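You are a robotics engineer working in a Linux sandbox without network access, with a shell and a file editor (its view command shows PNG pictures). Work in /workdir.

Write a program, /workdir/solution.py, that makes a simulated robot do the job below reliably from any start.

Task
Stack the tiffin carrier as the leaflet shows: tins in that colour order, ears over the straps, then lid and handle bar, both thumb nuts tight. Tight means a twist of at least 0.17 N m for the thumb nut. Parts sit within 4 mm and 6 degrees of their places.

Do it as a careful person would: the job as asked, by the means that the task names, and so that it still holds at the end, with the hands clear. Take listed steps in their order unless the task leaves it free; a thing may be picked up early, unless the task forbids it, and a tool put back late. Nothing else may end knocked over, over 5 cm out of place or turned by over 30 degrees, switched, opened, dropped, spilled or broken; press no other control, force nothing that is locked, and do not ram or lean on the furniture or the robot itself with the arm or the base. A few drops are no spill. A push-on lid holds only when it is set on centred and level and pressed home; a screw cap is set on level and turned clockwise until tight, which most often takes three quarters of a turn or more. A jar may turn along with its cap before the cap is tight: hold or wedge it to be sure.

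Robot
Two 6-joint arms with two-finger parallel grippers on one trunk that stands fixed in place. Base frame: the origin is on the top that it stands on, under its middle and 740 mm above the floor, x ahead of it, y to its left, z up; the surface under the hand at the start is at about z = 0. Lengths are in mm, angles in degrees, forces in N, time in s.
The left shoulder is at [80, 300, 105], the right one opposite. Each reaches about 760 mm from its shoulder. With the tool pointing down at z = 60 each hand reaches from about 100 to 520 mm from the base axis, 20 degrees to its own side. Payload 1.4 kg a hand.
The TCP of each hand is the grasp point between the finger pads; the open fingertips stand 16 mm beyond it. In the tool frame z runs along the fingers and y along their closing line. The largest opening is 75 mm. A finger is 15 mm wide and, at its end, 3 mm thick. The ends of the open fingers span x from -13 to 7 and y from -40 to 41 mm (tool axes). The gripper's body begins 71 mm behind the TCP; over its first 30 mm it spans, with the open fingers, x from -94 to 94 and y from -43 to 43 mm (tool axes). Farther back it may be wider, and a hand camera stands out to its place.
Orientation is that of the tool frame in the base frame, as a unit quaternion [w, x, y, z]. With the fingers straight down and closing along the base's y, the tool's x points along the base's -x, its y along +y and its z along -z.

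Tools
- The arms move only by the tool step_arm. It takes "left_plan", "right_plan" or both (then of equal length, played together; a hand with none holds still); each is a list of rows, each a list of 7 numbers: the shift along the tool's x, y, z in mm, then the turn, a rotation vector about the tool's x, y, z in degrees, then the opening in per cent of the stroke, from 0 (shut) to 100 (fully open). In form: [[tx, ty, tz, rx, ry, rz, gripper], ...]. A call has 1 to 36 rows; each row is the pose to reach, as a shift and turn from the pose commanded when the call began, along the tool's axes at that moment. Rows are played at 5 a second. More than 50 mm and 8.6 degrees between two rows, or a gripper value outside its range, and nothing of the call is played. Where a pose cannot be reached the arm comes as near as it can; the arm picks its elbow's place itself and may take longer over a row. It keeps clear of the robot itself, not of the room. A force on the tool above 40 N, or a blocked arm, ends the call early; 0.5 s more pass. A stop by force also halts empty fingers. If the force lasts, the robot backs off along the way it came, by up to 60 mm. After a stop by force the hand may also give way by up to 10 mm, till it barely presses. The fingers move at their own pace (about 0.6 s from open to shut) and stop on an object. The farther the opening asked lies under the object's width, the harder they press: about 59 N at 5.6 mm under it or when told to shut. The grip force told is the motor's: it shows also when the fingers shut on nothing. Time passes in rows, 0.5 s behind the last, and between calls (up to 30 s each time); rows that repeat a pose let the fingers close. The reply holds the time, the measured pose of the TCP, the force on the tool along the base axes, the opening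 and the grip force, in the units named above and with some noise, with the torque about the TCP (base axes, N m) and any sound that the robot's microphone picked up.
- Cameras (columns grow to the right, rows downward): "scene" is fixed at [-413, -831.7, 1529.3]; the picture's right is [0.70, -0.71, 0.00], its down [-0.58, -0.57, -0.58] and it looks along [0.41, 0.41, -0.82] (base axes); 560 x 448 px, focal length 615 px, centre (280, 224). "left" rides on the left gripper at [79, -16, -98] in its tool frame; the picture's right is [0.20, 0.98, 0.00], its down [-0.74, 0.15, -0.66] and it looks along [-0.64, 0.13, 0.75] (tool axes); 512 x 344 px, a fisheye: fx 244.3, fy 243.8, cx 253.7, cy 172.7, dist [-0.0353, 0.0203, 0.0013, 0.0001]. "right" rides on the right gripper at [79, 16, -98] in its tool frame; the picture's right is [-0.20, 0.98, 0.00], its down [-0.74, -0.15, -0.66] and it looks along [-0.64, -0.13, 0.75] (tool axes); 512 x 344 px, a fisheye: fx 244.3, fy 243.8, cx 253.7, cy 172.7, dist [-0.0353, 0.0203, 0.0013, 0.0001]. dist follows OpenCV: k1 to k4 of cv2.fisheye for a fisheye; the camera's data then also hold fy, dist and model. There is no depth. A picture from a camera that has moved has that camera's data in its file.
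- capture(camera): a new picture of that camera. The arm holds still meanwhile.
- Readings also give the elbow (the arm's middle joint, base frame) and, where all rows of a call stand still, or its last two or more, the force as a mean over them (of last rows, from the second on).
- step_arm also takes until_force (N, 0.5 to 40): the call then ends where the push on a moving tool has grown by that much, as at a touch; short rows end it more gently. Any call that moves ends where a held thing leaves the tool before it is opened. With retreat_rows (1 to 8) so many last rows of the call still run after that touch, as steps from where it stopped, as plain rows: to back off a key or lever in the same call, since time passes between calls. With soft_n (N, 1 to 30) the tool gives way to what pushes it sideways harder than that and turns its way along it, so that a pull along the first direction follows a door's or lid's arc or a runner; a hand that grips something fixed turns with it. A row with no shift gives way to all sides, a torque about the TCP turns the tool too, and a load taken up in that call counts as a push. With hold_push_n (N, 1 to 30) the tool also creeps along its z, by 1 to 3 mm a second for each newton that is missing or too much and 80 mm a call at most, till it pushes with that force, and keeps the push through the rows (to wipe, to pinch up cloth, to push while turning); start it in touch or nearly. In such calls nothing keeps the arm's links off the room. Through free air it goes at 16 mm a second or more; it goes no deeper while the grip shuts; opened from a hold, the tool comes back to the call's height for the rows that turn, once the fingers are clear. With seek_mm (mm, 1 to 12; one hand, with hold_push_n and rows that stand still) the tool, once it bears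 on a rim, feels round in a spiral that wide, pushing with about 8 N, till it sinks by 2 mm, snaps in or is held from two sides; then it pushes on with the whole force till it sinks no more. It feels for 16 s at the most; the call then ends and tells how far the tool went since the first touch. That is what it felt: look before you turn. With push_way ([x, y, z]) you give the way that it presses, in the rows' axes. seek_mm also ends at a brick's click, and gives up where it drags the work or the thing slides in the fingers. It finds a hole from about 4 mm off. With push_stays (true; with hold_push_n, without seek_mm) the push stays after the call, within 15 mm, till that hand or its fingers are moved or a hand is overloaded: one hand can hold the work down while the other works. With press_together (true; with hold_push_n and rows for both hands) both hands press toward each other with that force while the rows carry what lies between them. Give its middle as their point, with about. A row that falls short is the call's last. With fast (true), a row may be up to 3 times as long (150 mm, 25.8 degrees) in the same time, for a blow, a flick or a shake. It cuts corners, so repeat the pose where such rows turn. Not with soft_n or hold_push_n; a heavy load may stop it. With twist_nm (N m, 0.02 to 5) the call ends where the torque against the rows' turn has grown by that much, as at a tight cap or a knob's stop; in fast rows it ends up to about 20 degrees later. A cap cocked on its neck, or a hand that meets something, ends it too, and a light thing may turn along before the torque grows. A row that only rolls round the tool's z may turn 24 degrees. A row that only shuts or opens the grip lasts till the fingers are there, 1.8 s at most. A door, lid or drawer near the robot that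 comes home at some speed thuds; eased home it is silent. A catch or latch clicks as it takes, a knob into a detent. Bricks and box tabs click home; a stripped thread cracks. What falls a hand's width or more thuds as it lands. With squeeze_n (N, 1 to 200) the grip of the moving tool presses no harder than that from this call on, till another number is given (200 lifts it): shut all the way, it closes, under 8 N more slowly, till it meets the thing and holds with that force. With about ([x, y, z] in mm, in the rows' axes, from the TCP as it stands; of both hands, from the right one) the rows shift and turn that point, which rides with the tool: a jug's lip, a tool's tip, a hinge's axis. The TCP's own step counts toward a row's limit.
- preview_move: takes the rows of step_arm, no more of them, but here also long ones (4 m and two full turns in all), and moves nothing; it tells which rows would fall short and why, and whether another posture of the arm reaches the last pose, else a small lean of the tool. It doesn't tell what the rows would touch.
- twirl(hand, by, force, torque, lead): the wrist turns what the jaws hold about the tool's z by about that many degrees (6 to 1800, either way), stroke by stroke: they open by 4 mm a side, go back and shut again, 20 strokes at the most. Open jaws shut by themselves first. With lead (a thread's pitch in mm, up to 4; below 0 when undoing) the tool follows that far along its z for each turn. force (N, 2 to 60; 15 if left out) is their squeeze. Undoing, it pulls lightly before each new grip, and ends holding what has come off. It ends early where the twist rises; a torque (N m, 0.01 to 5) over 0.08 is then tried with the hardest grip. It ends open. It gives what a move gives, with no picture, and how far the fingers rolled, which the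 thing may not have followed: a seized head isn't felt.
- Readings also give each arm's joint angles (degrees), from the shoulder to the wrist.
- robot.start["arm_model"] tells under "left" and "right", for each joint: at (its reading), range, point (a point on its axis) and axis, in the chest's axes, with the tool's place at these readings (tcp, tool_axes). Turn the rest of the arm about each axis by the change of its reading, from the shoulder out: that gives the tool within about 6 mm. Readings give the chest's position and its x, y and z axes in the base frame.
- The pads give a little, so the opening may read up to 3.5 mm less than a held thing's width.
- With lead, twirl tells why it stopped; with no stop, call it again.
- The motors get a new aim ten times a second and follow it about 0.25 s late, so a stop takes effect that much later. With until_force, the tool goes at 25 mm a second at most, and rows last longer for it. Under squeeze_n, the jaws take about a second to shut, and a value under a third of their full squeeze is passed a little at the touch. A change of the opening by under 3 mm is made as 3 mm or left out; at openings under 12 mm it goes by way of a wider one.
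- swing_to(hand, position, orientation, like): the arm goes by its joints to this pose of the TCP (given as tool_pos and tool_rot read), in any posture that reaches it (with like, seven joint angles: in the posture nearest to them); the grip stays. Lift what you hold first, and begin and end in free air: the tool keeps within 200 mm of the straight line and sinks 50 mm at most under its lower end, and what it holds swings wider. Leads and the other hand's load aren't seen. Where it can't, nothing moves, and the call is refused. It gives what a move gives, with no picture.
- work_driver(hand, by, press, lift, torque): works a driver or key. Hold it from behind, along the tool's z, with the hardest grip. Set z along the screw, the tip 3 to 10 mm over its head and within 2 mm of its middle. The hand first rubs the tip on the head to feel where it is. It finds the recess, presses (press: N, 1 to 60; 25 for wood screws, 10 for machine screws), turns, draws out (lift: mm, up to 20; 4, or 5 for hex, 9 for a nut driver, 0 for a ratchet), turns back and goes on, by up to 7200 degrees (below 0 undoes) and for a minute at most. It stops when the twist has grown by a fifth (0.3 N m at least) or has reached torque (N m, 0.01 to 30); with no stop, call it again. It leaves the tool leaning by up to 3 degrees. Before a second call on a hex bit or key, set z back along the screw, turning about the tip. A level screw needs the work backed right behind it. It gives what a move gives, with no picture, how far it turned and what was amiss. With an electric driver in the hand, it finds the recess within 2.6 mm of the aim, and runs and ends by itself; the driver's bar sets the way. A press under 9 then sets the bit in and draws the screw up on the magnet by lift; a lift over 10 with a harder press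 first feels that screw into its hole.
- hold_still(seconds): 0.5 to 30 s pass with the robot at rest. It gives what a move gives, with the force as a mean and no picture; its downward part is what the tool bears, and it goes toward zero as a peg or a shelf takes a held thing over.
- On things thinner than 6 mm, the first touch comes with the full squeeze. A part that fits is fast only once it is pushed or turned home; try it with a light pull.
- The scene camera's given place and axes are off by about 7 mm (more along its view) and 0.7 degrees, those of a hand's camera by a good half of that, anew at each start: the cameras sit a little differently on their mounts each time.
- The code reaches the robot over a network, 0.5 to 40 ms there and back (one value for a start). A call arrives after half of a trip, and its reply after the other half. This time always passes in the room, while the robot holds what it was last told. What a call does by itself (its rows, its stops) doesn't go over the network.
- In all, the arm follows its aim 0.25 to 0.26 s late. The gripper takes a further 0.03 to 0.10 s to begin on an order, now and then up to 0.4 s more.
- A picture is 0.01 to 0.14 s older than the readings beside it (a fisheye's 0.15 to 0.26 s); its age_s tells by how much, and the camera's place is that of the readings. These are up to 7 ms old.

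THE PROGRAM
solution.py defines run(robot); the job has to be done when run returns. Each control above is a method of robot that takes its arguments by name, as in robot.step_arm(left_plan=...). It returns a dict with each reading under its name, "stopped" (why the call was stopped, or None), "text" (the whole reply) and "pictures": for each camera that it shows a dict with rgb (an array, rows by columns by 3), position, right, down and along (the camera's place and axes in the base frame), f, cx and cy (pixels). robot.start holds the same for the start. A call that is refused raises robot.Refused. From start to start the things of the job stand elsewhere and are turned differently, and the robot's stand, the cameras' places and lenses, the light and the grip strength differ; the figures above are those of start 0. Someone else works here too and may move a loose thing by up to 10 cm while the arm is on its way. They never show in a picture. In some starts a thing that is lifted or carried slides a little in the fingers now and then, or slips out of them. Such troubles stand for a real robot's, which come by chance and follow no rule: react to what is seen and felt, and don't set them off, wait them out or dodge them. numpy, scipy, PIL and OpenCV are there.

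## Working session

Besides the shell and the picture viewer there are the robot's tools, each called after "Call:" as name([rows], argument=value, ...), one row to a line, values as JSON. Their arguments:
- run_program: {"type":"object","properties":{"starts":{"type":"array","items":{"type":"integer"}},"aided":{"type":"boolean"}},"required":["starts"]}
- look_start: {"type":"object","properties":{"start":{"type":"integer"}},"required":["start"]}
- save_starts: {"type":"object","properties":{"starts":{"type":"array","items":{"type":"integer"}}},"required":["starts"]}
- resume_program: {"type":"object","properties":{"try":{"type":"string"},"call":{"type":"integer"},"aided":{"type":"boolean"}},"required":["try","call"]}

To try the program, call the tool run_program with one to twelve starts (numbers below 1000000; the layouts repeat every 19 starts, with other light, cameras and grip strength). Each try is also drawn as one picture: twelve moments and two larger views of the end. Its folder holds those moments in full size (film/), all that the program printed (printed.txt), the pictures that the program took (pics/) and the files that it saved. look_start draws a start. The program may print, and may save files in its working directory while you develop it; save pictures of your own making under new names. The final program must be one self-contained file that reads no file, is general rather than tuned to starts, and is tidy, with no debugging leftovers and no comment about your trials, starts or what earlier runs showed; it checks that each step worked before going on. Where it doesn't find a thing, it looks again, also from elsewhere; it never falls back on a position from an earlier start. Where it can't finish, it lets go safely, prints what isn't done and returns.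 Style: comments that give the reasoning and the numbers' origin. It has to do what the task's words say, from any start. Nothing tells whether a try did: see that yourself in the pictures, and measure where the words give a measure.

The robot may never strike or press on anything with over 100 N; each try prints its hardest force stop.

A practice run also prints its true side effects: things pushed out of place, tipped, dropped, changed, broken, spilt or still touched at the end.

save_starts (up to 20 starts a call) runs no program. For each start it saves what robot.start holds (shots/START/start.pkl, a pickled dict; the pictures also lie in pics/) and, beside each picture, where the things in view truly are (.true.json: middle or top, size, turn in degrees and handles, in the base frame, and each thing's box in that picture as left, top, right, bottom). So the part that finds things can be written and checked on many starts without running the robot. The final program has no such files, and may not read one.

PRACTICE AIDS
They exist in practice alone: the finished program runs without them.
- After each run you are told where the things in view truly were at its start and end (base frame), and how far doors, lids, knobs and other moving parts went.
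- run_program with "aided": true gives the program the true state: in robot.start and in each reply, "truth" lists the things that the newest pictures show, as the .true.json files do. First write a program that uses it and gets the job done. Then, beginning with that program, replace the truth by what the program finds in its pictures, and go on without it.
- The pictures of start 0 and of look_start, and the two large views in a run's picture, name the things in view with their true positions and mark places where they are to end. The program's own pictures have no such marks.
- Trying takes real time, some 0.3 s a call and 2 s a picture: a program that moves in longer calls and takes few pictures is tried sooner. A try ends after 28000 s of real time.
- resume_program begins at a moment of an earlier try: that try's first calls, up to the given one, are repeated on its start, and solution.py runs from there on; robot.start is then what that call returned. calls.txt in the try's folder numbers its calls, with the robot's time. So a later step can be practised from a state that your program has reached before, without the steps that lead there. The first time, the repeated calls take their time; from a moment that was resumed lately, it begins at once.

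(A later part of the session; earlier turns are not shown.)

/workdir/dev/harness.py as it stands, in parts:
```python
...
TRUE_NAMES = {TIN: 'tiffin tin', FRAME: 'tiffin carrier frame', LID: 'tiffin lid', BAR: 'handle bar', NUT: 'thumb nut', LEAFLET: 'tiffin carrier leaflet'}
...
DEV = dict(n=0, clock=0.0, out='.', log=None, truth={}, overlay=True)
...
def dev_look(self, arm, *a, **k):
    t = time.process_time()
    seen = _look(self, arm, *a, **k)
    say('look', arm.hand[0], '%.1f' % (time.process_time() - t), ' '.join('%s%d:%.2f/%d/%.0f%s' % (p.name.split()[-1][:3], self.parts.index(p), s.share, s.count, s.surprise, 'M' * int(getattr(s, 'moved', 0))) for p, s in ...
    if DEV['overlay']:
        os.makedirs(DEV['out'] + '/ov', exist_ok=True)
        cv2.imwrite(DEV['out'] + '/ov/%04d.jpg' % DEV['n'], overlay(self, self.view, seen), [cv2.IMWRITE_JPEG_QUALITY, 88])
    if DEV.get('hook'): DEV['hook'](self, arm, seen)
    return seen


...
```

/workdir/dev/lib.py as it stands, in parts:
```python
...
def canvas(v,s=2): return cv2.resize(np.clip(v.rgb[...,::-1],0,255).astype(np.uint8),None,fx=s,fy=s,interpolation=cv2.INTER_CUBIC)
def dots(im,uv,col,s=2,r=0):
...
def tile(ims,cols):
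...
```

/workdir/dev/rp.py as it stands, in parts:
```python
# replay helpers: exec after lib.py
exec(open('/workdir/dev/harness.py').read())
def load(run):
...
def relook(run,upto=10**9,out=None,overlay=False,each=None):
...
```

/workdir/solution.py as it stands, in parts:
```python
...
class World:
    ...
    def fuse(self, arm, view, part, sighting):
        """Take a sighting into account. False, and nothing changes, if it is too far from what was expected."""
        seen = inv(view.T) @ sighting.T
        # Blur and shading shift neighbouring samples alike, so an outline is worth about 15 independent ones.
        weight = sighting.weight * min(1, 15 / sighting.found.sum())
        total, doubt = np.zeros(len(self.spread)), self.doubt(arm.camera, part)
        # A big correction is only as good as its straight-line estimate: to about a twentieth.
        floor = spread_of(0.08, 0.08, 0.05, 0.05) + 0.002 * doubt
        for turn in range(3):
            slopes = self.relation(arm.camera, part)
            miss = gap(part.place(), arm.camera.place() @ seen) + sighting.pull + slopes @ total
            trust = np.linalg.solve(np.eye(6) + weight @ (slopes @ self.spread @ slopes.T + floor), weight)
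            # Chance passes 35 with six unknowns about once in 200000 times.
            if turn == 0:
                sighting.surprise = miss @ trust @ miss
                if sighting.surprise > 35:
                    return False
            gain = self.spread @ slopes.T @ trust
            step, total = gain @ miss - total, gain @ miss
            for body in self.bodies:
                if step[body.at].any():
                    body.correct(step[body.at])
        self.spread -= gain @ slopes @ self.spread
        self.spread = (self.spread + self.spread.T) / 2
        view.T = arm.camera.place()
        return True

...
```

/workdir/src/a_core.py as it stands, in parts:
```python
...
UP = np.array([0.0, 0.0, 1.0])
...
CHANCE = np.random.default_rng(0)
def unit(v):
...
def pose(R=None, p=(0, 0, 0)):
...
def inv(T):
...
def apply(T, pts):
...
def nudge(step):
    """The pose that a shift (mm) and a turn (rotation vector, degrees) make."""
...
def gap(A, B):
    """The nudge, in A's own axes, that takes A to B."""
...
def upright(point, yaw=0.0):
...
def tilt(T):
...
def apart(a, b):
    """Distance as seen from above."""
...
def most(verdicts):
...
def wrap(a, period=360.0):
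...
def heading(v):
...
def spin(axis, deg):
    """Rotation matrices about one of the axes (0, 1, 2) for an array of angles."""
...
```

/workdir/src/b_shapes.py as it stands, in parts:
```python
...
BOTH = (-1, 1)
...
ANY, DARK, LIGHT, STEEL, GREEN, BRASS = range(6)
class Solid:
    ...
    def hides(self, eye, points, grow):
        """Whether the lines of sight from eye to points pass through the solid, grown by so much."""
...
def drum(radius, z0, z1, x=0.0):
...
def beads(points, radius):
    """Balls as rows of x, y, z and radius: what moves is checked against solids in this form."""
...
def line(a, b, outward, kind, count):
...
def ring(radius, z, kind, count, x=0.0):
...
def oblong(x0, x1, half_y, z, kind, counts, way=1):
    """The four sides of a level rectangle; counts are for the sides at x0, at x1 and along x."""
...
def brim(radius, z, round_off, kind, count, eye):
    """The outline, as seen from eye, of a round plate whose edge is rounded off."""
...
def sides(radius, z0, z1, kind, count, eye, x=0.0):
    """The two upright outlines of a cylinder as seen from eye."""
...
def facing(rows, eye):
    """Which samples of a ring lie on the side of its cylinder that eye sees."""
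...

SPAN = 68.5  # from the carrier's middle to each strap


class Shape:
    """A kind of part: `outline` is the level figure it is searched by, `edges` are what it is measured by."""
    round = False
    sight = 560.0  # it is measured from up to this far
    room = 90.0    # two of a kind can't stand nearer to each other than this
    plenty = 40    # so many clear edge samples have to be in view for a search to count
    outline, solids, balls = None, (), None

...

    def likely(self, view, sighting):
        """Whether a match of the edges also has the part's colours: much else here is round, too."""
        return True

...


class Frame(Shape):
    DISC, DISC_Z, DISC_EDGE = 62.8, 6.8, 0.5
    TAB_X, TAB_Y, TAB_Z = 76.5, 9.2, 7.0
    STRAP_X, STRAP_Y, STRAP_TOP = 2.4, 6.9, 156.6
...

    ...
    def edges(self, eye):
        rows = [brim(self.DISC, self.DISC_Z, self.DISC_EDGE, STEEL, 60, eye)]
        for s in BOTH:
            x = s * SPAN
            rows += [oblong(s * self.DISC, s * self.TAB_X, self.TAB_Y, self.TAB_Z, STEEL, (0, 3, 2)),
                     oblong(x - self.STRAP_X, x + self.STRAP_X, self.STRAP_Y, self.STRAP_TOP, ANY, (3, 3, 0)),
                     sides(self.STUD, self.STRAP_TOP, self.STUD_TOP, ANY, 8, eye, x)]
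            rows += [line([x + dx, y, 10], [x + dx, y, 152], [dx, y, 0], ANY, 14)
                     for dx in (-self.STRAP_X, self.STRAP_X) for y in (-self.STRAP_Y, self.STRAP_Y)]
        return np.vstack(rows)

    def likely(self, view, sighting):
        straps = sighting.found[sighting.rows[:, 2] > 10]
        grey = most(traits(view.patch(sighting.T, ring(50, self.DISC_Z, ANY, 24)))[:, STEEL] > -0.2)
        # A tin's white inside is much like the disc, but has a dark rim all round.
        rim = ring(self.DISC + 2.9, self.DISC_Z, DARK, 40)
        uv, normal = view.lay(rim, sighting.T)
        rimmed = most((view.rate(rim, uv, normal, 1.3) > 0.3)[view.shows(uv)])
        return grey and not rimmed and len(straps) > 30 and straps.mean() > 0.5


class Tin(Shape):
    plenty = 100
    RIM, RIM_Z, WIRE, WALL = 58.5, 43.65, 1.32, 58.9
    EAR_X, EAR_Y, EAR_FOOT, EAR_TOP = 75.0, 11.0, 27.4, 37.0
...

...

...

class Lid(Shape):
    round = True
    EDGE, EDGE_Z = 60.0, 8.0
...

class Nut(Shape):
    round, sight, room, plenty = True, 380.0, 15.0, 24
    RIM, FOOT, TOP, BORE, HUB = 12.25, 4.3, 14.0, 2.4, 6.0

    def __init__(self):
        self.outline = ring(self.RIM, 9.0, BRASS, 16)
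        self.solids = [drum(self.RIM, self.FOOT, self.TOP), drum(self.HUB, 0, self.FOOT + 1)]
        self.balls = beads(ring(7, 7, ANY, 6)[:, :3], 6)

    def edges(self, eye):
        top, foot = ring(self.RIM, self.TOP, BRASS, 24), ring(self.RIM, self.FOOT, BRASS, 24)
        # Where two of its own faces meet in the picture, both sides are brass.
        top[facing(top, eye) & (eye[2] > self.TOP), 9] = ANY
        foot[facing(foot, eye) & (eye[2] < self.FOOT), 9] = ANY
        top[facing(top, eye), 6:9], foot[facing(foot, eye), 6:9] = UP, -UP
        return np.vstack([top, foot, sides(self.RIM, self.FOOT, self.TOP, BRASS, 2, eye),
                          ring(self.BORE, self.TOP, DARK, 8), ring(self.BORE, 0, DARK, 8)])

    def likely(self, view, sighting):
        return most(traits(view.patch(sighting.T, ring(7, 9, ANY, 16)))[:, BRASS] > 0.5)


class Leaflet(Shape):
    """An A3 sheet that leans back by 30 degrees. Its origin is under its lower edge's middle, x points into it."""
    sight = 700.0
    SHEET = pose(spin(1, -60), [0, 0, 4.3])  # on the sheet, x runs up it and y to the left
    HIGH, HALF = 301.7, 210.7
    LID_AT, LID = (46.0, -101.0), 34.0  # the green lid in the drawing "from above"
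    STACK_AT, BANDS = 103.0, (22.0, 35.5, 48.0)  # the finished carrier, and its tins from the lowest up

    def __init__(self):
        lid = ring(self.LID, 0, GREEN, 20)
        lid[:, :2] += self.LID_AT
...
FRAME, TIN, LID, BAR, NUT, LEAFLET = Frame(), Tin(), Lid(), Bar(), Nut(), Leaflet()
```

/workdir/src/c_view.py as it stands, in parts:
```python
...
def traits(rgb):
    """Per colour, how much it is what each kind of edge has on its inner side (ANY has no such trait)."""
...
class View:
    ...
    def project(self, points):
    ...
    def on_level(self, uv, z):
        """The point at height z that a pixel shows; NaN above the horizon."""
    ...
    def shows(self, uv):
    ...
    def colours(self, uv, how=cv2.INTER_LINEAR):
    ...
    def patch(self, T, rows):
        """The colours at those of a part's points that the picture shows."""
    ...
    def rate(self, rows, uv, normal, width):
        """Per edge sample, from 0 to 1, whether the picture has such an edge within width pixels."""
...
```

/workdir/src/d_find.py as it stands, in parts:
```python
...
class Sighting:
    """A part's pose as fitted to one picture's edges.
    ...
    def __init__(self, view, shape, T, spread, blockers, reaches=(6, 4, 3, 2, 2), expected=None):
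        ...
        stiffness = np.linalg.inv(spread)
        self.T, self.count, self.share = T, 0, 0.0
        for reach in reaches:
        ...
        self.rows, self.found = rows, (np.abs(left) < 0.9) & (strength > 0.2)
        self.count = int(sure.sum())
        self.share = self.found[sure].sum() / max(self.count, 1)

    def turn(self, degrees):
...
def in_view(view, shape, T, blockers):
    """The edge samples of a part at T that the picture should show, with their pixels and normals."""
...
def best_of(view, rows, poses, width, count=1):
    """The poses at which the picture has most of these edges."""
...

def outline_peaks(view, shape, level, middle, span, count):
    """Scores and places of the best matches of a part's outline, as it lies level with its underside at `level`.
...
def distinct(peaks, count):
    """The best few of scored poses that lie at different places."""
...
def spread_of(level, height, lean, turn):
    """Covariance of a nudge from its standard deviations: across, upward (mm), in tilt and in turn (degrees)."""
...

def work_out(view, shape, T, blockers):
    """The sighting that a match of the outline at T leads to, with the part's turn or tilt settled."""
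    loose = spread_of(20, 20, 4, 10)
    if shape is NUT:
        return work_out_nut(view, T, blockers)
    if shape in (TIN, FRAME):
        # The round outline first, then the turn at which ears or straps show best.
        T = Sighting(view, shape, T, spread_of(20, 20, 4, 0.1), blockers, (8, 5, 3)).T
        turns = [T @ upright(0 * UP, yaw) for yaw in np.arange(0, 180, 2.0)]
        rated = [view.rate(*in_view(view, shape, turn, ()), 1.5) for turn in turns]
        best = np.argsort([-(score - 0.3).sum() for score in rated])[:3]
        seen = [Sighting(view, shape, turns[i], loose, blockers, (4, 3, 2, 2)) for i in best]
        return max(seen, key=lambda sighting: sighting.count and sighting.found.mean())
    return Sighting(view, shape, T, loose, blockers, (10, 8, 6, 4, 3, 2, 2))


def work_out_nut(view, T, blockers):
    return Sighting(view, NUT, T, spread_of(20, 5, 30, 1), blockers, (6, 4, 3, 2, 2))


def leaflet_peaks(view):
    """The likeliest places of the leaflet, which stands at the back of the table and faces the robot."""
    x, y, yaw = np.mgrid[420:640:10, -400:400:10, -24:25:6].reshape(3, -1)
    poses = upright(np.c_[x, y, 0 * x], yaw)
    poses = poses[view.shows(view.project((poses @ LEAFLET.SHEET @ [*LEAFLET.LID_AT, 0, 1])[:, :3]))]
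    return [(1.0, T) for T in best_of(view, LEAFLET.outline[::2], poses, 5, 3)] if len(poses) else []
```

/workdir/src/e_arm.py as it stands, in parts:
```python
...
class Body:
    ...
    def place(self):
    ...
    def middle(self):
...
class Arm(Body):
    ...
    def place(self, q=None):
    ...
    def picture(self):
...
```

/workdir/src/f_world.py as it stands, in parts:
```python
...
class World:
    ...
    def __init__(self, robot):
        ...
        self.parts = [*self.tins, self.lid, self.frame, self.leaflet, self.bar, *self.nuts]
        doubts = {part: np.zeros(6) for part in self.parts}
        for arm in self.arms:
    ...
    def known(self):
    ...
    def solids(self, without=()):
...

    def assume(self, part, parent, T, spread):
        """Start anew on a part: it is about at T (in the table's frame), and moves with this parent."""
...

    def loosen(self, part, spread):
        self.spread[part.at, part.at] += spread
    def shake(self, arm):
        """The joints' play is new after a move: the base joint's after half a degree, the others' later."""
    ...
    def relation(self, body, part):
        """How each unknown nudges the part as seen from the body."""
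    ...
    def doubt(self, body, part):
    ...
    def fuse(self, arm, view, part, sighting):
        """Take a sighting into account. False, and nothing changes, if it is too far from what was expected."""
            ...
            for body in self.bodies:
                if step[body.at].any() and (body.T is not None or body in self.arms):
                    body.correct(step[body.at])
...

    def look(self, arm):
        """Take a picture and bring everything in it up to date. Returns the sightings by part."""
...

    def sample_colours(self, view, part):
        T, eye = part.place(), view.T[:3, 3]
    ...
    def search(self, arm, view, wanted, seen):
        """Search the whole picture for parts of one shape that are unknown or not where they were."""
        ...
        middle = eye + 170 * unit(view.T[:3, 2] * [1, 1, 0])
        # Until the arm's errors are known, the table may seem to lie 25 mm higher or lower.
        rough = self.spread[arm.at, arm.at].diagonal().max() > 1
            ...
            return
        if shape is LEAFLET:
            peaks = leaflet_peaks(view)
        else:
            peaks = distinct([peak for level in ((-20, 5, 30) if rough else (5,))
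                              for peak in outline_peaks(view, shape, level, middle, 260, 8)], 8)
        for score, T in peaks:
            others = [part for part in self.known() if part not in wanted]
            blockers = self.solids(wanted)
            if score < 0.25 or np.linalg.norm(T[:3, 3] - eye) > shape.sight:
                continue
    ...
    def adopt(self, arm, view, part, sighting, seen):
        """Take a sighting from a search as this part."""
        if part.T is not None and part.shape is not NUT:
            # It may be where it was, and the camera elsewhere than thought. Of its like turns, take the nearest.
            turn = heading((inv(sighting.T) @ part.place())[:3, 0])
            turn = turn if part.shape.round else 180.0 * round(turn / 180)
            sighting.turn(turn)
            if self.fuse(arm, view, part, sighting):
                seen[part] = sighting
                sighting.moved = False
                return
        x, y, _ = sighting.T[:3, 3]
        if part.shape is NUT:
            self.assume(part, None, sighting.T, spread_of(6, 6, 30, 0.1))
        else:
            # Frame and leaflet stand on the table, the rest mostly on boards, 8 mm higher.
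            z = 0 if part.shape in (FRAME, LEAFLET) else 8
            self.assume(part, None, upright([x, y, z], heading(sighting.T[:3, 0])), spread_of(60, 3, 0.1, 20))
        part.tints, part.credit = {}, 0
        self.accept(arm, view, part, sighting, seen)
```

View /tmp/a.jpg

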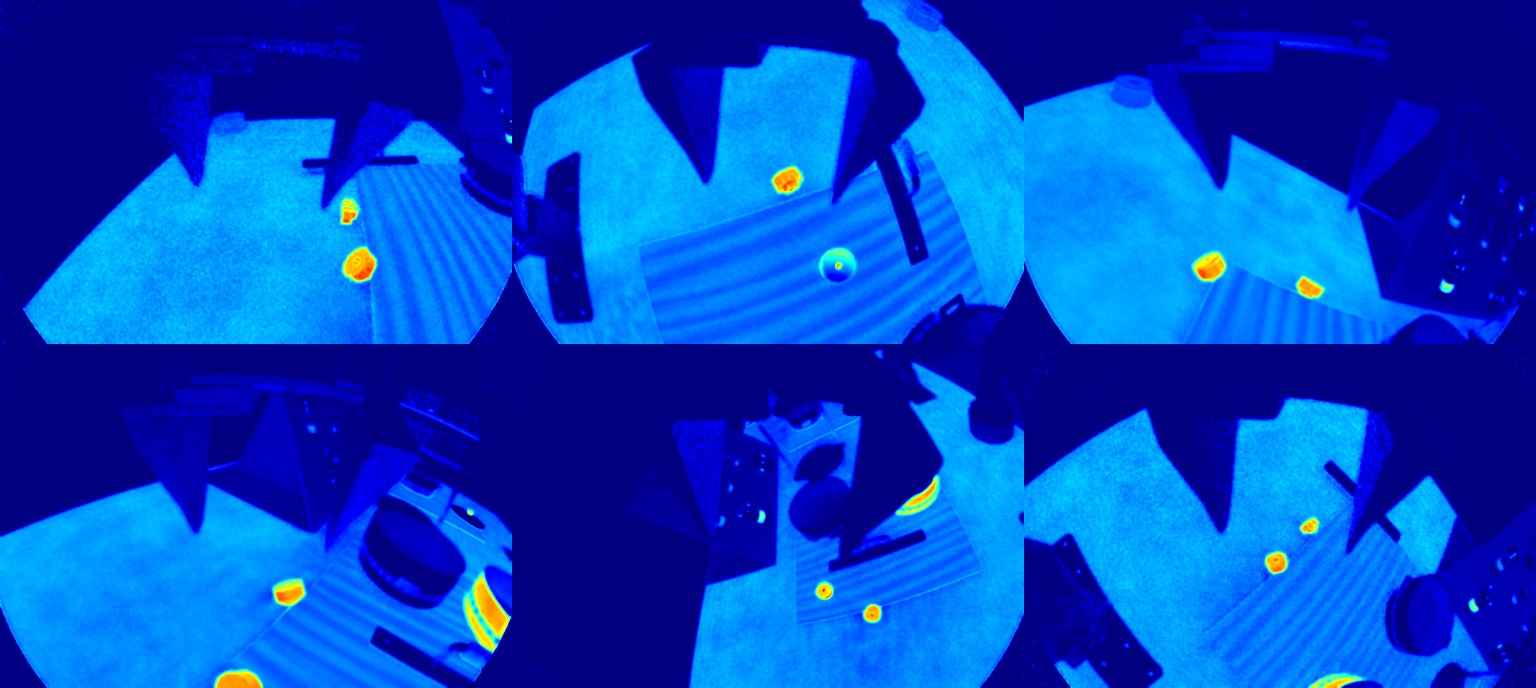

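```bash
cd /workdir && python3 - <<'E'
import re
def sub(f,a,b,n=1):
    s=open(f).read(); assert s.count(a)>=1,(f,a); open(f,'w').write(s.replace(a,b) if n==0 else s.replace(a,b,n))
open('dev/ed.py','w').write('''def sub(f,a,b):
    f='/workdir/'+f; s=open(f).read(); assert s.count(a)==1,(f,s.count(a),a); open(f,'w').write(s.replace(a,b))
def between(f,a,b,new):
    """replace from the start of a up to (not including) b; b=None: to the end"""
    f='/workdir/'+f; s=open(f).read(); assert s.count(a)==1,(f,s.count(a),a); i=s.index(a); j=len(s) if b is None else s.index(b,i+len(a)); open(f,'w').write(s[:i]+new+s[j:])
''')
exec(open('dev/ed.py').read())
f='src/b_shapes.py'
sub(f,'''    def likely(self, view, sighting):
        """Whether a match''','''    def groups(self, rows):
        """Sets of edge samples, each of which has to be found for a fit to be right."""
        return [rows[:, 9] != ANY]

    def likely(self, view, sighting):
        """Whether a match''')
between(f,'''        rows = [brim(self.DISC''','''        grey = most(''','''        rows = [brim(self.DISC, self.DISC_Z, self.DISC_EDGE, STEEL, 60, eye)]
        for s in BOTH:
            x = s * SPAN
            # The steel mirrors its surroundings, so only that level faces are lighter than upright ones is sure.
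            top = oblong(x - self.STRAP_X, x + self.STRAP_X, self.STRAP_Y, self.STRAP_TOP, ANY, (4, 4, 1))
            top[facing(top, eye), 9] = LIGHT
            rows += [oblong(s * self.DISC, s * self.TAB_X, self.TAB_Y, self.TAB_Z, STEEL, (0, 3, 2)), top,
                     sides(self.STUD, self.STRAP_TOP, self.STUD_TOP, ANY, 8, eye, x)]
            tip = brim(self.STUD, self.STUD_TOP - 0.9, 0.9, ANY, 10, eye - [x, 0, 0]) + np.eye(10)[0] * x
            rows += [tip[(eye - tip[:, :3])[:, :2] @ (eye[:2] - [x, 0]) > apart(eye, [x, 0, 0]) ** 2]]
            rows += [line([x + dx, y, 10], [x + dx, y, 162], [dx, y, 0], ANY, 16)
                     for dx in (-self.STRAP_X, self.STRAP_X) for y in (-self.STRAP_Y, self.STRAP_Y)]
        return np.vstack(rows)

    def groups(self, rows):
        high = rows[:, 2] > 10
        return [~high] + [high & (rows[:, 0] * s > 0) for s in BOTH]

    def likely(self, view, sighting):
''')
sub(f,'return grey and not rimmed and len(straps) > 30 and straps.mean() > 0.5','return grey and not rimmed and all(group.sum() > 25 for group in self.groups(sighting.rows))')
between(f,'class Nut(Shape):','class Leaflet','''class Nut(Shape):
    round, sight, room, plenty = True, 380.0, 15.0, 20
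    RIM, FOOT, TOP, BORE, HUB = 12.25, 4.3, 14.0, 2.4, 5.6
    MIDDLE = (FOOT + TOP) / 2 * UP

    def __init__(self):
        self.solids = [drum(self.RIM, self.FOOT, self.TOP), drum(self.HUB, 0, self.FOOT + 1)]
        self.balls = beads(ring(7, 7, ANY, 6)[:, :3], 6)

    def edges(self, eye):
        rows = [sides(self.RIM, self.FOOT, self.TOP, BRASS, 3, eye), sides(self.HUB, 0, self.FOOT, BRASS, 1, eye)]
        for radius, z, way, count in ((self.RIM, self.TOP, 1, 24), (self.RIM, self.FOOT, -1, 24), (self.HUB, 0, -1, 12)):
            rim = ring(radius, z, BRASS, count)
            near, slant = facing(rim, eye), way * unit(eye - z * UP)[2]
            rim[near, 6:9] = way * UP
            # Where two of its own faces meet in the picture, both sides are brass.
            behind = rim[:, :3] + 0.7 * rim[:, 6:9]
            behind = [solid.hides(eye, 2 * behind - eye, 0) for solid in self.solids]
            rim[np.any(behind, axis=0), 9] = ANY
            rows.append(rim)
            if slant > 0.35 and z != self.FOOT:
                rows.append(ring(self.BORE, z, DARK, 8))
        return np.vstack(rows)

    def groups(self, rows):
        return [rows[:, 9] == BRASS, rows[:, 9] == DARK]

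    def likely(self, view, sighting):
        return most(traits(view.patch(sighting.T, ring(7, 9, ANY, 16)))[:, BRASS] > 0.42)


''')
f='src/d_find.py'
sub(f,'''        self.count = int(sure.sum())
        self.share = self.found[sure].sum() / max(self.count, 1)
''','''        groups = [self.found[group] for group in shape.groups(rows)]
        self.count = sum(map(len, groups))
        # Two samples are allowed each group, so that one of which little shows doesn't decide.
        self.share = min((group.sum() + 2) / (len(group) + 2) for group in groups)
        self.merit = (strength * np.exp(-(left / 0.7) ** 2) * np.where(sure, 1, 0.4)).sum() / np.where(sure, 1, 0.4).sum()
''')
sub(f,"self.T, self.count, self.share = T, 0, 0.0","self.T, self.count, self.share, self.merit = T, 0, 0.0, 0.0")
sub(f,'''def outline_peaks(''','''def fit_near(view, shape, T, doubt, blockers):
    """The best fit of a part that is at T but for this doubt (a covariance); None if too little of it shows."""
    rows, _, normal = in_view(view, shape, T, blockers)
    telling = rows[np.any(shape.groups(rows), axis=0)]
    if len(telling) < 18:
        return None
    slopes = view.slopes(rows, T, normal)
    blur = np.sqrt(((slopes @ doubt) * slopes).sum(1).max())
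    loose = 4 * doubt + spread_of(1, 0.5, 0.3, 1)
    best = Sighting(view, shape, T, loose, blockers, (8, 6, 4, 3, 2, 2) if blur > 2 else (4, 3, 2, 2))
    if best.share < 0.85 and blur > 1:
        tries = T @ nudge(CHANCE.multivariate_normal(np.zeros(6), 2 * doubt, 2000, check_valid="ignore"))
        for guess in best_of(view, telling[::1 + len(telling) // 100], tries, 1.8, 4):
            other = Sighting(view, shape, guess, loose, blockers, (4, 3, 2, 2), T)
            best = max(best, other, key=lambda sighting: sighting.merit * min(sighting.count, len(telling)))
    return best if best.count >= 18 else None


def outline_peaks(''')
between(f,'def work_out(view','def leaflet_peaks','''def work_out(view, shape, T, blockers):
    """The sighting that a match of the outline at T leads to, with the part's turn or tilt settled."""
    if shape is NUT:
        return work_out_nut(view, T[:3, 3], blockers)
    if shape not in (TIN, FRAME):
        return Sighting(view, shape, T, spread_of(20, 20, 4, 10), blockers, (10, 8, 6, 4, 3, 2, 2))
    # The round outline first, then the turn at which ears or straps show best. The frame stands on the table.
    height, lean = (20, 4) if shape is TIN else (3, 0.4)
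    T = Sighting(view, shape, T, spread_of(20, height, lean, 0.1), blockers, (8, 5, 3)).T
    turns = [T @ upright(0 * UP, yaw) for yaw in np.arange(0, 180, 2.0)]
    rated = [view.rate(*in_view(view, shape, turn, ()), 1.5) for turn in turns]
    best = np.argsort([-(score - 0.3).sum() for score in rated])[:3]
    seen = [Sighting(view, shape, turns[i], spread_of(20, height, lean, 10), blockers, (4, 3, 2, 2)) for i in best]
    if shape is FRAME:
        seen += filter(None, [fit_near(view, shape, turns[best[0]], spread_of(1, 2, 0.4, 2), blockers)])
    return max(seen, key=lambda sighting: sighting.merit)


def brass_peaks(view):
    """Where patches of brass of a nut's size are. Wood has under 0.3 of that trait, brass about 0.55."""
    _, _, stats, middles = cv2.connectedComponentsWithStats((traits(view.rgb)[..., BRASS] > 0.41) * view.free)
    points = view.on_level(middles, 14.0)
    area = stats[:, cv2.CC_STAT_AREA] * (np.linalg.norm(points - view.T[:3, 3], axis=1) / view.focal[0]) ** 2
    # A nut shows 290 square mm from the side and 560 at most.
    return [(1.0, upright(point)) for point in points[(area > 200) & (area < 800)]]


def work_out_nut(view, middle, blockers):
    """A nut may lie any way up: its shadow for each way is laid over the patch, and the best ones are fitted."""
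    eye, index = view.T[:3, 3], np.arange(160)
    span = 17 * view.focal[0] / np.linalg.norm(middle - eye)
    uv = view.project(middle) + np.mgrid[-1:1:25j, -1:1:25j].reshape(2, -1).T * span
    behind = view.on_level(uv, -30.0)
    brass = np.clip((traits(view.colours(uv))[:, BRASS] - 0.39) / 0.1, -1, 1)
    # Axes spread evenly over the sphere, by the golden angle.
    axes = spin(2, 137.5 * index) @ spin(1, np.degrees(np.arccos(1 - 2 * index / index[-1])))
    poses = pose(axes, middle - axes @ NUT.MIDDLE)
    cover = [brass[np.any([solid.moved(T).hides(eye, behind, 0) for solid in NUT.solids], axis=0)].sum() for T in poses]
    guesses = []
    for T in poses[np.argsort(cover)[:-50:-1]]:
        if all(T[:3, 2] @ other[:3, 2] < 0.88 for other in guesses):
            guesses.append(T)
    seen = [Sighting(view, NUT, T, spread_of(3, 3, 20, 0.1), blockers, (4, 3, 2, 2)) for T in guesses[:10]]
    # From the side, a flipped nut looks much the same, but one upside down is unlikely.
    return max(seen, key=lambda sighting: sighting.merit * sighting.share - 0.08 * (tilt(sighting.T) > 105))


''')
f='src/f_world.py'
between(f,'    def assume(','    def loosen(','''    def forget(self, part):
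        part.parent = part.T = None
        self.spread[part.at], self.spread[:, part.at] = 0, 0

    def assume(self, part, T, spread):
        """Start anew on a part: it lies on the table, about at T."""
        self.forget(part)
        part.T, part.credit = T, 0
        self.loosen(part, spread)

    def hand_over(self, part, parent, spread):
        """From now on the part moves with this parent; spread is how far the change of hold may shift it."""
        change = np.eye(len(self.spread))
        change[part.at] = self.relation(parent, part)
        self.spread = change @ self.spread @ change.T
        part.parent, part.T = parent, part.place() if parent is None else inv(parent.place()) @ part.place()
        self.loosen(part, spread)
        for arm in self.arms:
            arm.held = next((part for part in self.parts if part.parent is arm), None)

''')
sub(f,"if step[body.at].any() and (body.T is not None or body in self.arms):","if step[body.at].any():")
between(f,'    def look(self','    def sample_colours','''    def rough(self, arm):
        """Whether a joint's offset is still unknown to a degree or more."""
        return self.spread[arm.at, arm.at].diagonal().max() > 1

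    def look(self, arm):
        """Take a picture and bring everything in it up to date. Returns the sightings by part."""
        view, seen, missed = arm.picture(), {}, []
        self.shake(arm)
        view.T = arm.camera.place()
        # The dark rims and the green lid are found from far off their expected place, and so help with the rest.
        for part in sorted(self.known(), key=lambda p: (not p.shape.bold, np.linalg.norm(p.middle() - view.T[:3, 3]))):
            if np.linalg.norm(part.middle() - view.T[:3, 3]) > part.shape.sight or (self.rough(arm) and not part.shape.bold):
                continue
            sighting = fit_near(view, part.shape, part.place(), self.doubt(arm.camera, part), self.solids([part]))
            if sighting and not (sighting.share > part.shape.enough and self.accept(arm, view, part, sighting, seen)):
                if part.parent is None and sighting.count >= part.shape.plenty:
                    missed.append(part)
                self.failed.append((part, sighting))
        for shape in (TIN, LID, FRAME, LEAFLET, BAR, NUT):
            wanted = [part for part in self.parts if part.shape is shape and (part.T is None or part in missed)]
            if wanted and (shape.bold or not self.rough(arm)):
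                self.search(arm, view, wanted, seen)
        for part in set(missed) - set(seen):
            part.credit -= 1
            if part.credit < 0 and not any(other.parent is part for other in self.parts):
                self.forget(part)
        self.view = view
        return seen

    def accept(self, arm, view, part, sighting, seen):
        """Fuse a sighting; where it doesn't suit the part's last place, the part has moved or slid."""
        way, before = np.linalg.norm(gap(part.place(), sighting.T)[:3]), self.spread.copy()
        if part is arm.held or part.shape is NUT:
            moved = spread_of(2 + way, 2 + way, 5 + way, 3)
        else:
            moved = spread_of(2 + way, *((0, 0) if part.shape.grounded else (way / 5, way / 10)), 2 + way)
        for spread in (0, moved):
            self.loosen(part, spread)
            if self.fuse(arm, view, part, sighting):
                seen[part] = sighting
                sighting.moved = np.any(spread)
                part.credit = min(part.credit + 1, 3)
                self.sample_colours(view, part)
                return True
        self.spread = before
        return False

''')
between(f,"        # Until the arm's errors are known","        for score, T in peaks:",'''        if shape is LEAFLET:
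            peaks = leaflet_peaks(view)
        elif shape is NUT:
            peaks = brass_peaks(view)
        else:
            # Until the arm's errors are known, the table may seem to lie 25 mm higher or lower.
            levels = (-20, 5, 30) if self.rough(arm) else (0,) if shape.grounded else (BOARD,)
            peaks = distinct([peak for level in levels for peak in outline_peaks(view, shape, level, middle, 260, 8)], 8)
''')
between(f,'''        if part.T is not None and part.shape is not NUT:''',None,'''        if part.T is not None and part.shape is not NUT:
            # It may be where it was, and the camera elsewhere than thought. Of its like turns, take the nearest.
            turn = heading((inv(sighting.T) @ part.place())[:3, 0])
            sighting.turn(turn if part.shape.round else 180.0 * round(turn / 180))
            if self.accept(arm, view, part, sighting, seen):
                return
        (x, y, _), yaw = sighting.T[:3, 3], heading(sighting.T[:3, 0])
        if part.shape.grounded:
            self.assume(part, upright([x, y, 0], yaw), spread_of(60, 0.5, 0.1, 20))
        elif self.settling and part.shape.bold:
            # That the first parts seen stand level on their boards is what tells which way is up.
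            self.assume(part, upright([x, y, BOARD], yaw), spread_of(60, 3, 0.1, 20))
        else:
            self.assume(part, sighting.T, spread_of(8, 8, 20, 0.1 if part.shape.round else 20))
        part.tints = {}
        self.accept(arm, view, part, sighting, seen)
''')
sub(f,"        doubts = {part: np.zeros(6)","        self.settling, self.failed = True, []\n        doubts = {part: np.zeros(6)")
f='src/b_shapes.py'
between(f,"    round = False\n","    outline, solids","""    round = False     # it looks the same at any turn
    bold = False      # its outline is unmistakable
    grounded = False  # it stands upright on the table itself
    sight = 560.0     # it is measured from up to this far
    room = 90.0       # two of a kind can't stand nearer to each other than this
    plenty = 40       # so many telling edge samples have to be in view for a find or a miss to count
    enough = 0.6      # the share of them that a right fit finds
""")
sub(f,"class Frame(Shape):\n","class Frame(Shape):\n    grounded, plenty = True, 120\n")
sub(f,"    plenty = 100\n","    bold, plenty = True, 100\n")
sub(f,"class Lid(Shape):\n    round = True","class Lid(Shape):\n    round = bold = True")
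sub(f,"    sight = 700.0","    grounded, sight = True, 700.0")
sub(f,"round, sight, room, plenty = True, 380.0, 15.0, 20","round, sight, room, plenty, enough = True, 380.0, 15.0, 20, 0.78")
sub(f,"SPAN = 68.5  # from the carrier's middle to each strap","SPAN = 68.5  # from the carrier's middle to each strap\nBOARD = 8.0  # the thickness of the boards that the parts are laid out on")
f='dev/harness.py'
sub(f,"for p, s in seen.items()))","for p, s in seen.items()), '|', ' '.join('%s%d:%.2f/%d/%.0f' % (p.name.split()[-1][:3], self.parts.index(p), s.share, s.count, getattr(s, 'surprise', -1)) for p, s in self.failed))\n    self.failed = []")
E
cat > dev/t5.py <<'E'
exec(open('/workdir/dev/lib.py').read()); exec(open('/workdir/dev/rp.py').read())
def compare(W,truth):
    P=[]
    for p in W.known():
        ts=[t for t in truth if t['name']==TRUE_NAMES[p.shape]]
        if p.shape is LEAFLET or not ts: continue
        t=min(ts,key=lambda t:apart(t['centre'],p.middle())); P.append((p,apply(p.place(),[0,0,t['size'][2]/2]),t))
    A=np.array([m for p,m,t in P if p.shape.bold]); B=np.array([t['centre'] for p,m,t in P if p.shape.bold])
    a,b=A-A.mean(0),B-B.mean(0); yaw=np.degrees(np.arctan2((a[:,0]*b[:,1]-a[:,1]*b[:,0]).sum(),(a[:,:2]*b[:,:2]).sum())); R=spin(2,yaw)
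    return ' '.join('%s(%.0f %.0f %.0f|%.1f t%.0f/%d)'%(p.name.split()[-1][:3],*(R@(m-A.mean(0)*[1,1,0])+B.mean(0)*[1,1,0]-t['centre']),0 if p.shape.round else wrap(heading(p.place()[:3,0])+yaw-t['yaw'],180),tilt(p.place()),t['tilt']) for p,m,t in P)
if __name__=='__main__':
  for run in sys.argv[1:]:
    W,calls=relook(run,overlay=True); print(run,compare(W,calls[0][2]['truth']))
E
export OMP_NUM_THREADS=1 OPENBLAS_NUM_THREADS=1; (python3 dev/t5.py 012_start1 012_start3 & python3 dev/t5.py 012_start4 012_start7; wait); cut -c1-200 /tmp/rp/012_start7/dev.txt /tmp/rp/012_start4/dev.txt
```

```text
012_start4 tin(-1 1 1|0.0 t0/0) tin(0 -0 -0|0.1 t0/0) tin(0 -0 -0|0.1 t0/0) lid(0 -1 0|0.0 t0/0) fra(0 -1 0|0.2 t0/0) bar(1 -1 1|-0.1 t0/0) nut(1 -1 1|0.0 t0/0) nut(1 -1 1|0.0 t90/90)
012_start7 tin(0 1 -0|-0.4 t0/0) tin(0 1 0|0.4 t0/0) tin(0 -0 -1|-0.3 t0/0) lid(-1 -2 -0|0.0 t0/0) fra(0 -1 0|-0.2 t0/0) bar(-0 0 0|-0.4 t0/0) nut(-0 -0 -0|0.0 t54/54) nut(0 -0 -0|0.0 t38/40)
012_start1 tin(-0 -0 -1|0.3 t0/0) tin(0 -1 -1|0.1 t0/0) tin(1 1 -1|-0.5 t0/0) lid(-1 0 -0|0.0 t0/0) bar(0 -1 -0|0.5 t0/0) nut(-0 -0 -0|0.0 t44/43) nut(-1 -1 -1|0.0 t93/90)
012_start3 tin(-0 -0 -1|-0.3 t0/0) tin(-0 0 0|0.1 t0/0) tin(0 0 -0|-0.2 t0/0) lid(0 -0 0|0.0 t0/0) fra(1 -1 -0|-0.0 t0/0) bar(-0 0 0|-0.3 t0/0) nut(-0 1 0|0.0 t49/49) nut(-0 0 0|0.0 t1/0)
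8 0s look r 1.6 tin0:0.94/154/0 tin1:0.86/153/0 tin2:0.87/116/0 | 
11 0s look r 0.5 tin1:0.79/158/1 | 
14 0s look r 1.7 tin1:0.84/158/1 lid3:1.00/64/0 | 
17 0s look r 1.3 tin0:0.98/52/1 tin2:0.99/75/3 lid3:0.82/53/1 tin1:0.74/64/3 lea5:0.94/64/1 | 
20 0s look r 1.1 tin0:0.98/126/1 tin2:0.94/114/2 bar6:0.89/72/0 | 
23 0s look r 0.9 tin2:0.91/115/10 tin0:0.93/123/12 bar6:0.98/43/1 | 
26 0s look r 1.0 tin1:0.84/56/6 lea5:0.91/32/1 fra4:0.77/196/8 | 
29 0s look r 0.2 tin0:0.93/158/4 tin2:0.95/97/1 lid3:0.78/35/1 bar6:0.96/76/1 fra4:0.93/31/1 | 
32 0s look r 0.3 lid3:0.84/73/1 fra4:0.84/209/19 lea5:0.93/41/2 | 
36 0s look l 0.2 tin0:0.87/69/2 tin2:0.91/158/0 | 
39 0s look l 0.0  | 
42 0s look l 0.5 tin0:0.89/110/1 bar6:0.94/49/3 lea5:0.74/41/4 | 
45 0s look l 1.8 tin0:0.87/144/1 tin2:0.92/93/1 lid3:0.93/53/2 bar6:0.96/47/1 lea5:1.00/38/9 | fra4:0.50/129/-1
48 0s look l 0.3 tin2:1.00/148/5 tin0:0.97/66/2 bar6:1.00/66/2 fra4:0.67/34/15 lea5:1.00/21/7 | 
51 0s look l 0.3 tin0:0.95/128/6 tin2:0.90/129/2 fra4:0.71/56/12 bar6:0.97/37/6 | 
54 0s look l 0.5 tin0:0.81/40/11 tin2:0.88/147/3 bar6:0.98/44/3 fra4:0.66/209/5 lea5:0.86/41/8 | 
57 0s look l 0.6 tin2:0.95/39/6 lea5:1.00/52/5 nut7:0.82/38/0 | 
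60 0s look l 0.4  | nut7:0.51/39/-1
63 0s look l 1.0 tin2:0.88/144/2 bar6:0.93/43/1 fra4:0.61/160/1 lea5:0.83/46/4 nut7:1.00/40/0 nut8:0.76/35/0 | nut7:0.50/43/-1
66 0s look l 0.4 tin2:0.90/146/4 tin0:0.92/48/1 nut8:0.85/38/21 bar6:0.95/36/5 | fra4:0.57/131/-1
69 0s look l 0.2 tin2:1.00/31/0 tin0:0.84/72/4 nut8:0.94/40/2 nut7:0.86/35/1 bar6:1.00/66/1 lea5:1.00/21/5 | 
72 0s look l 0.2 tin2:0.86/115/4 nut7:0.88/31/5 nut8:0.81/40/1 fra4:0.69/101/3 lea5:1.00/43/2 | 
8 0s look r 1.7 tin0:0.86/158/0 tin1:0.95/153/1 | 
11 0s look r 1.3 tin0:0.82/158/3 lid3:0.92/49/1 | 
14 0s look r 0.9 tin1:0.91/72/1 lid3:0.85/76/2 tin2:0.81/158/0 | 
17 0s look r 1.2 tin2:0.90/158/1 tin1:0.84/81/1 fra4:0.76/223/14 bar6:0.92/72/0 | 
21 0s look l 0.2 tin1:0.85/134/6 tin2:0.95/150/0 | 
24 0s look l 0.7 tin1:0.82/158/2 tin2:0.71/40/2 bar6:0.99/70/1 | 
27 0s look l 0.6 tin1:0.93/158/2 tin2:0.93/132/1 fra4:0.85/112/4 lea5:0.98/60/1 | 
30 0s look l 0.7 tin2:0.90/133/5 tin1:0.98/135/3 bar6:1.00/22/3 nut7:0.94/39/0 nut8:0.85/40/0 | 
33 0s look l 0.2 tin2:0.94/138/4 tin1:0.94/158/1 bar6:0.97/34/1 fra4:0.87/42/17 | 
36 0s look l 0.2 tin1:0.96/139/7 tin2:0.91/78/5 nut7:0.95/43/4 fra4:0.71/107/14 bar6:0.95/57/1 lea5:1.00/28/3 | 
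39 0s look l 0.2 tin1:0.92/155/1 tin2:0.95/118/4 fra4:0.75/34/8 nut7:0.96/26/2 lea5:0.92/23/2 | 
42 0s look l 0.5 nut7:0.91/40/1 bar6:1.00/44/3 nut8:0.86/42/0 | nut8:0.20/40/-1
45 0s look l 0.7 tin1:0.98/47/3 bar6:1.00/26/3 nut7:0.94/40/5 nut8:0.76/47/0 | nut8:0.77/51/-1
48 0s look l 0.2 nut8:0.83/44/6 bar6:1.00/63/2 | nut7:0.33/33/-1
51 0s look l 0.2 tin2:1.00/35/3 nut8:0.87/37/2 bar6:0.90/50/1 | nut7:0.44/40/-1
54 0s look l 0.4 tin2:0.93/73/6 nut7:0.97/39/9 bar6:0.97/64/3 nut8:0.75/42/0 | nut8:0.69/42/-1
57 0s look l 0.3 tin2:0.92/104/7 tin1:0.96/77/2 nut8:0.87/28/9 bar6:1.00/47/2 nut7:0.94/40/2 lea5:1.00/21/2 | fra4:0.59/79/-1
```

```bash
cd /workdir && grep -o "^[0-9]* \|fra4[^ ]*\||" /tmp/rp/012_start1/dev.txt | tr '\n' ' '; cat > /tmp/s.py <<'E'
exec(open('/workdir/dev/lib.py').read()); exec(open('/workdir/dev/rp.py').read())
ims=[]
for run,want in (('012_start7',(45,66,54)),('012_start1',(29,51,23))):
  def each(W,a,seen,i,r):
    if i in want and W.frame.T is not None:
        v=W.view; s=fit_near(v,FRAME,W.frame.place(),W.doubt(a.camera,W.frame),W.solids([W.frame]))
        uv=v.project(apply(s.T,s.rows[:,:3])); k=3; im=canvas(v,k); dots(im,uv[s.found],(255,255,0),k,1); dots(im,uv[~s.found],(0,0,255),k,1)
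        c=(uv.max(0)+uv.min(0))/2*k; print(run,i,s.share,gap(W.frame.place(),s.T))
        ims.append(cv2.getRectSubPix(im,(620,620),tuple(map(float,c)))[::-1,::-1])
  W,calls=relook(run,max(want),each=each,out='/tmp/rp/x')
cv2.imwrite('/tmp/a.jpg',tile(ims,3))
E
rm -f /tmp/a.jpg; export OMP_NUM_THREADS=1 OPENBLAS_NUM_THREADS=1; python3 /tmp/s.py
```

```text
8  | 11  | 14  | 17  | 20  | 23  | 26  | 29  | 32  | 36  | 39  | 42  | 45  | 48  | 51  | 54  | 57  | 60  | 63  | 66  | 69  | 72  | 012_start7 45 0.75 [ 0.45 -1.32 -0.75  0.29  0.34 -0.48]
012_start7 54 0.6351351351351351 [ 0.04 -0.82  0.04  0.24  0.41  0.64]
012_start7 66 0.5733333333333334 [-0.49 -0.16 -0.06  0.16 -0.18  0.00]
```

View /tmp/a.jpg

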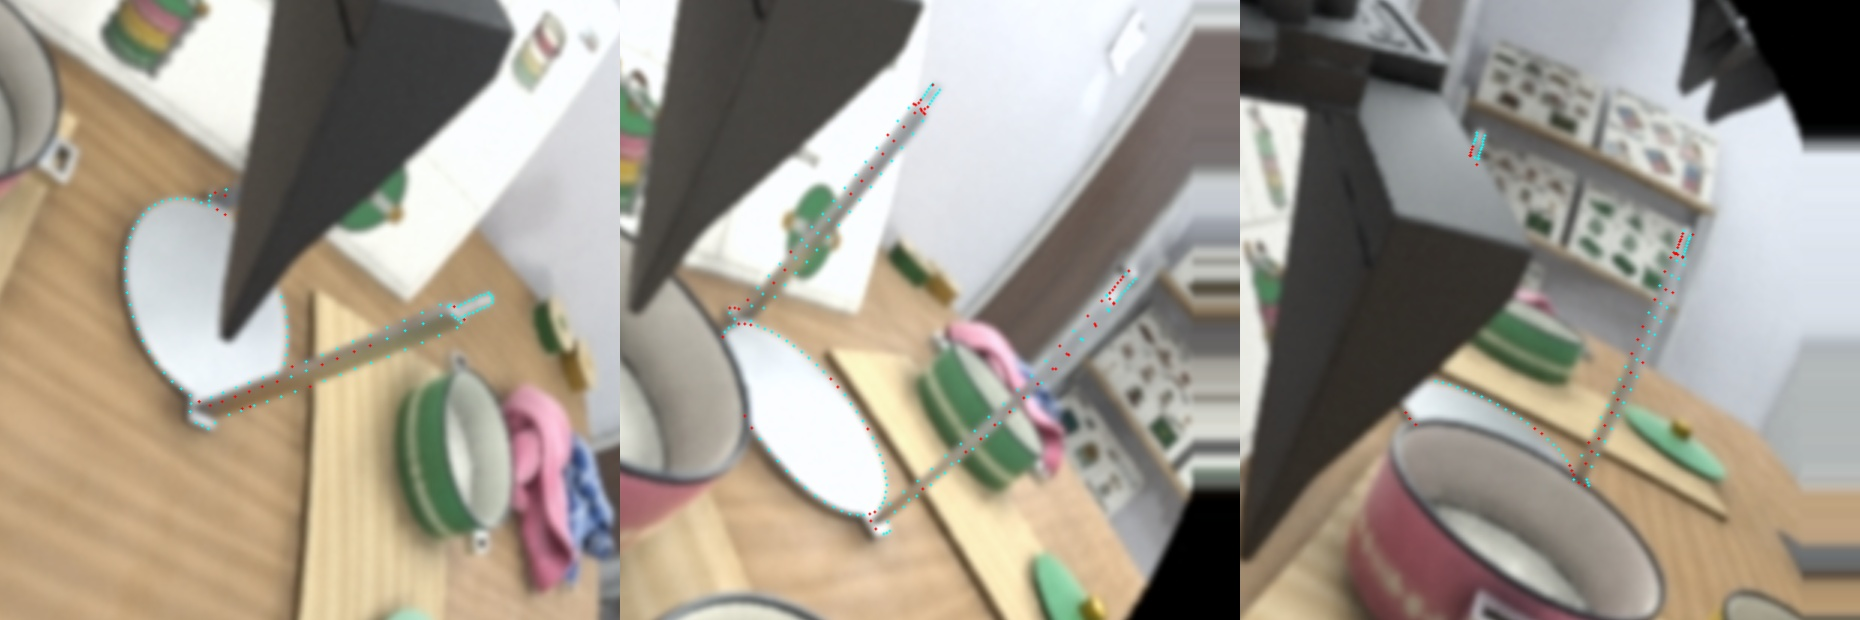

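```bash
cd /workdir && cat > /tmp/s.py <<'E'
exec(open('/workdir/dev/lib.py').read()); exec(open('/workdir/dev/rp.py').read())
_w=work_out
def work_out(v,shape,T,b):
    s=_w(v,shape,T,b)
    if shape is FRAME and s.count: print(DEV['n'],s.T[:3,3],'%.1f'%heading(s.T[:3,0]),'%.2f %.2f'%(s.share,s.merit),[(int(g.sum()),round(float(s.found[g].mean()),2)) for g in shape.groups(s.rows) if g.any()],shape.likely(v,s))
    return s
for r in ('012_start1','012_start7'):
    W,calls=relook(r,54,out='/tmp/rp/x',each=lambda W,a,seen,i,r:print(' ',i,np.sqrt(W.spread[a.at,a.at].diagonal()[:6])) if W.rough(a) else None)
E
export OMP_NUM_THREADS=1 OPENBLAS_NUM_THREADS=1; python3 /tmp/s.py
```

```text
  8 [ 0.60  0.59  0.57  1.29  1.48  2.70]
  11 [ 0.60  0.58  0.57  1.20  1.34  2.47]
  14 [ 0.60  0.54  0.57  0.78  0.70  1.28]
17 [ 338.71 -205.17   -6.12] 156.5 0.73 0.54 [(62, 0.87), (77, 0.73), (76, 0.84)] True
20 [186.24  -6.76  -3.85] 47.8 0.24 0.19 [(17, 0.65), (78, 0.22), (22, 0.41)] False
20 [423.91 -19.38  -1.61] 29.6 0.60 0.35 [(8, 0.5), (6, 0.5), (3, 0.33)] False
23 [ 339.48 -200.44   -2.24] 154.9 0.68 0.57 [(63, 0.89), (42, 0.93), (73, 0.67)] True
29 [ 336.40 -199.79   -3.22] 90.8 0.06 0.58 [(61, 0.82), (29, 0.0), (4, 0.5)] False
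29 [384.20  50.35  -0.18] 141.8 0.46 0.24 [(4, 0.5), (11, 0.36)] False
  36 [ 0.58  0.58  0.57  1.11  0.87  1.28]
42 [209.74 -19.38  -1.11] 162.1 0.28 0.31 [(21, 0.67), (77, 0.26)] False
45 [ 336.37 -203.54   -4.85] 157.2 0.80 0.62 [(49, 0.86), (38, 0.79), (5, 0.8)] False
45 [ 173.00   12.54    9.71] 26.7 0.11 0.26 [(25, 0.68), (16, 0.0), (58, 0.33)] False
45 [186.09  20.70  -2.00] 36.8 0.15 0.25 [(17, 0.65), (18, 0.06), (24, 0.17)] False
45 [399.02   0.37  -0.86] 59.1 0.36 0.18 [(6, 0.17), (71, 0.34), (9, 0.33)] False
48 [ 333.51 -201.37   -1.56] 155.0 1.00 0.81 [(25, 1.0)] False
48 [381.85  13.81  -3.88] 86.0 0.29 0.23 [(16, 0.69), (65, 0.32), (5, 0.0)] False
48 [369.82  -1.57   0.63] 93.7 0.15 0.20 [(13, 0.77), (44, 0.11)] False
51 [ 335.61 -200.64   -2.46] 155.9 0.91 0.68 [(63, 0.9), (6, 1.0), (76, 0.92)] False
51 [ 190.06   38.31    0.32] 18.8 0.29 0.14 [(5, 0.0), (84, 0.31)] False
  8 [ 0.60  0.59  0.57  1.24  1.41  2.63]
  11 [ 0.60  0.56  0.57  1.08  1.14  2.12]
14 [ 414.30 -459.07    3.49] 83.9 0.27 0.22 [(30, 0.83), (77, 0.29), (68, 0.25)] True
14 [ 212.19 -418.44    0.39] 1.6 0.15 0.09 [(32, 0.09), (78, 0.31)] False
17 [ 408.74 -199.01   -6.42] 7.7 0.76 0.57 [(64, 0.83), (20, 0.75), (76, 0.75)] False
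20 [250.88  -6.49   3.00] 83.6 0.31 0.21 [(6, 0.67), (59, 0.36), (65, 0.29)] False
20 [422.12  -9.17  -0.16] 22.5 0.44 0.30 [(6, 0.33), (14, 0.57), (7, 0.29)] False
23 [233.25  -4.24   0.02] 73.0 0.31 0.19 [(3, 0.0), (43, 0.4), (65, 0.29)] False
26 [ 406.96 -197.16   -2.78] 5.1 0.78 0.57 [(57, 0.89), (77, 0.79), (63, 0.78)] True
  36 [ 0.58  0.58  0.57  1.10  0.88  1.04]
  39 [ 0.58  0.58  0.57  1.10  0.88  1.04]
```

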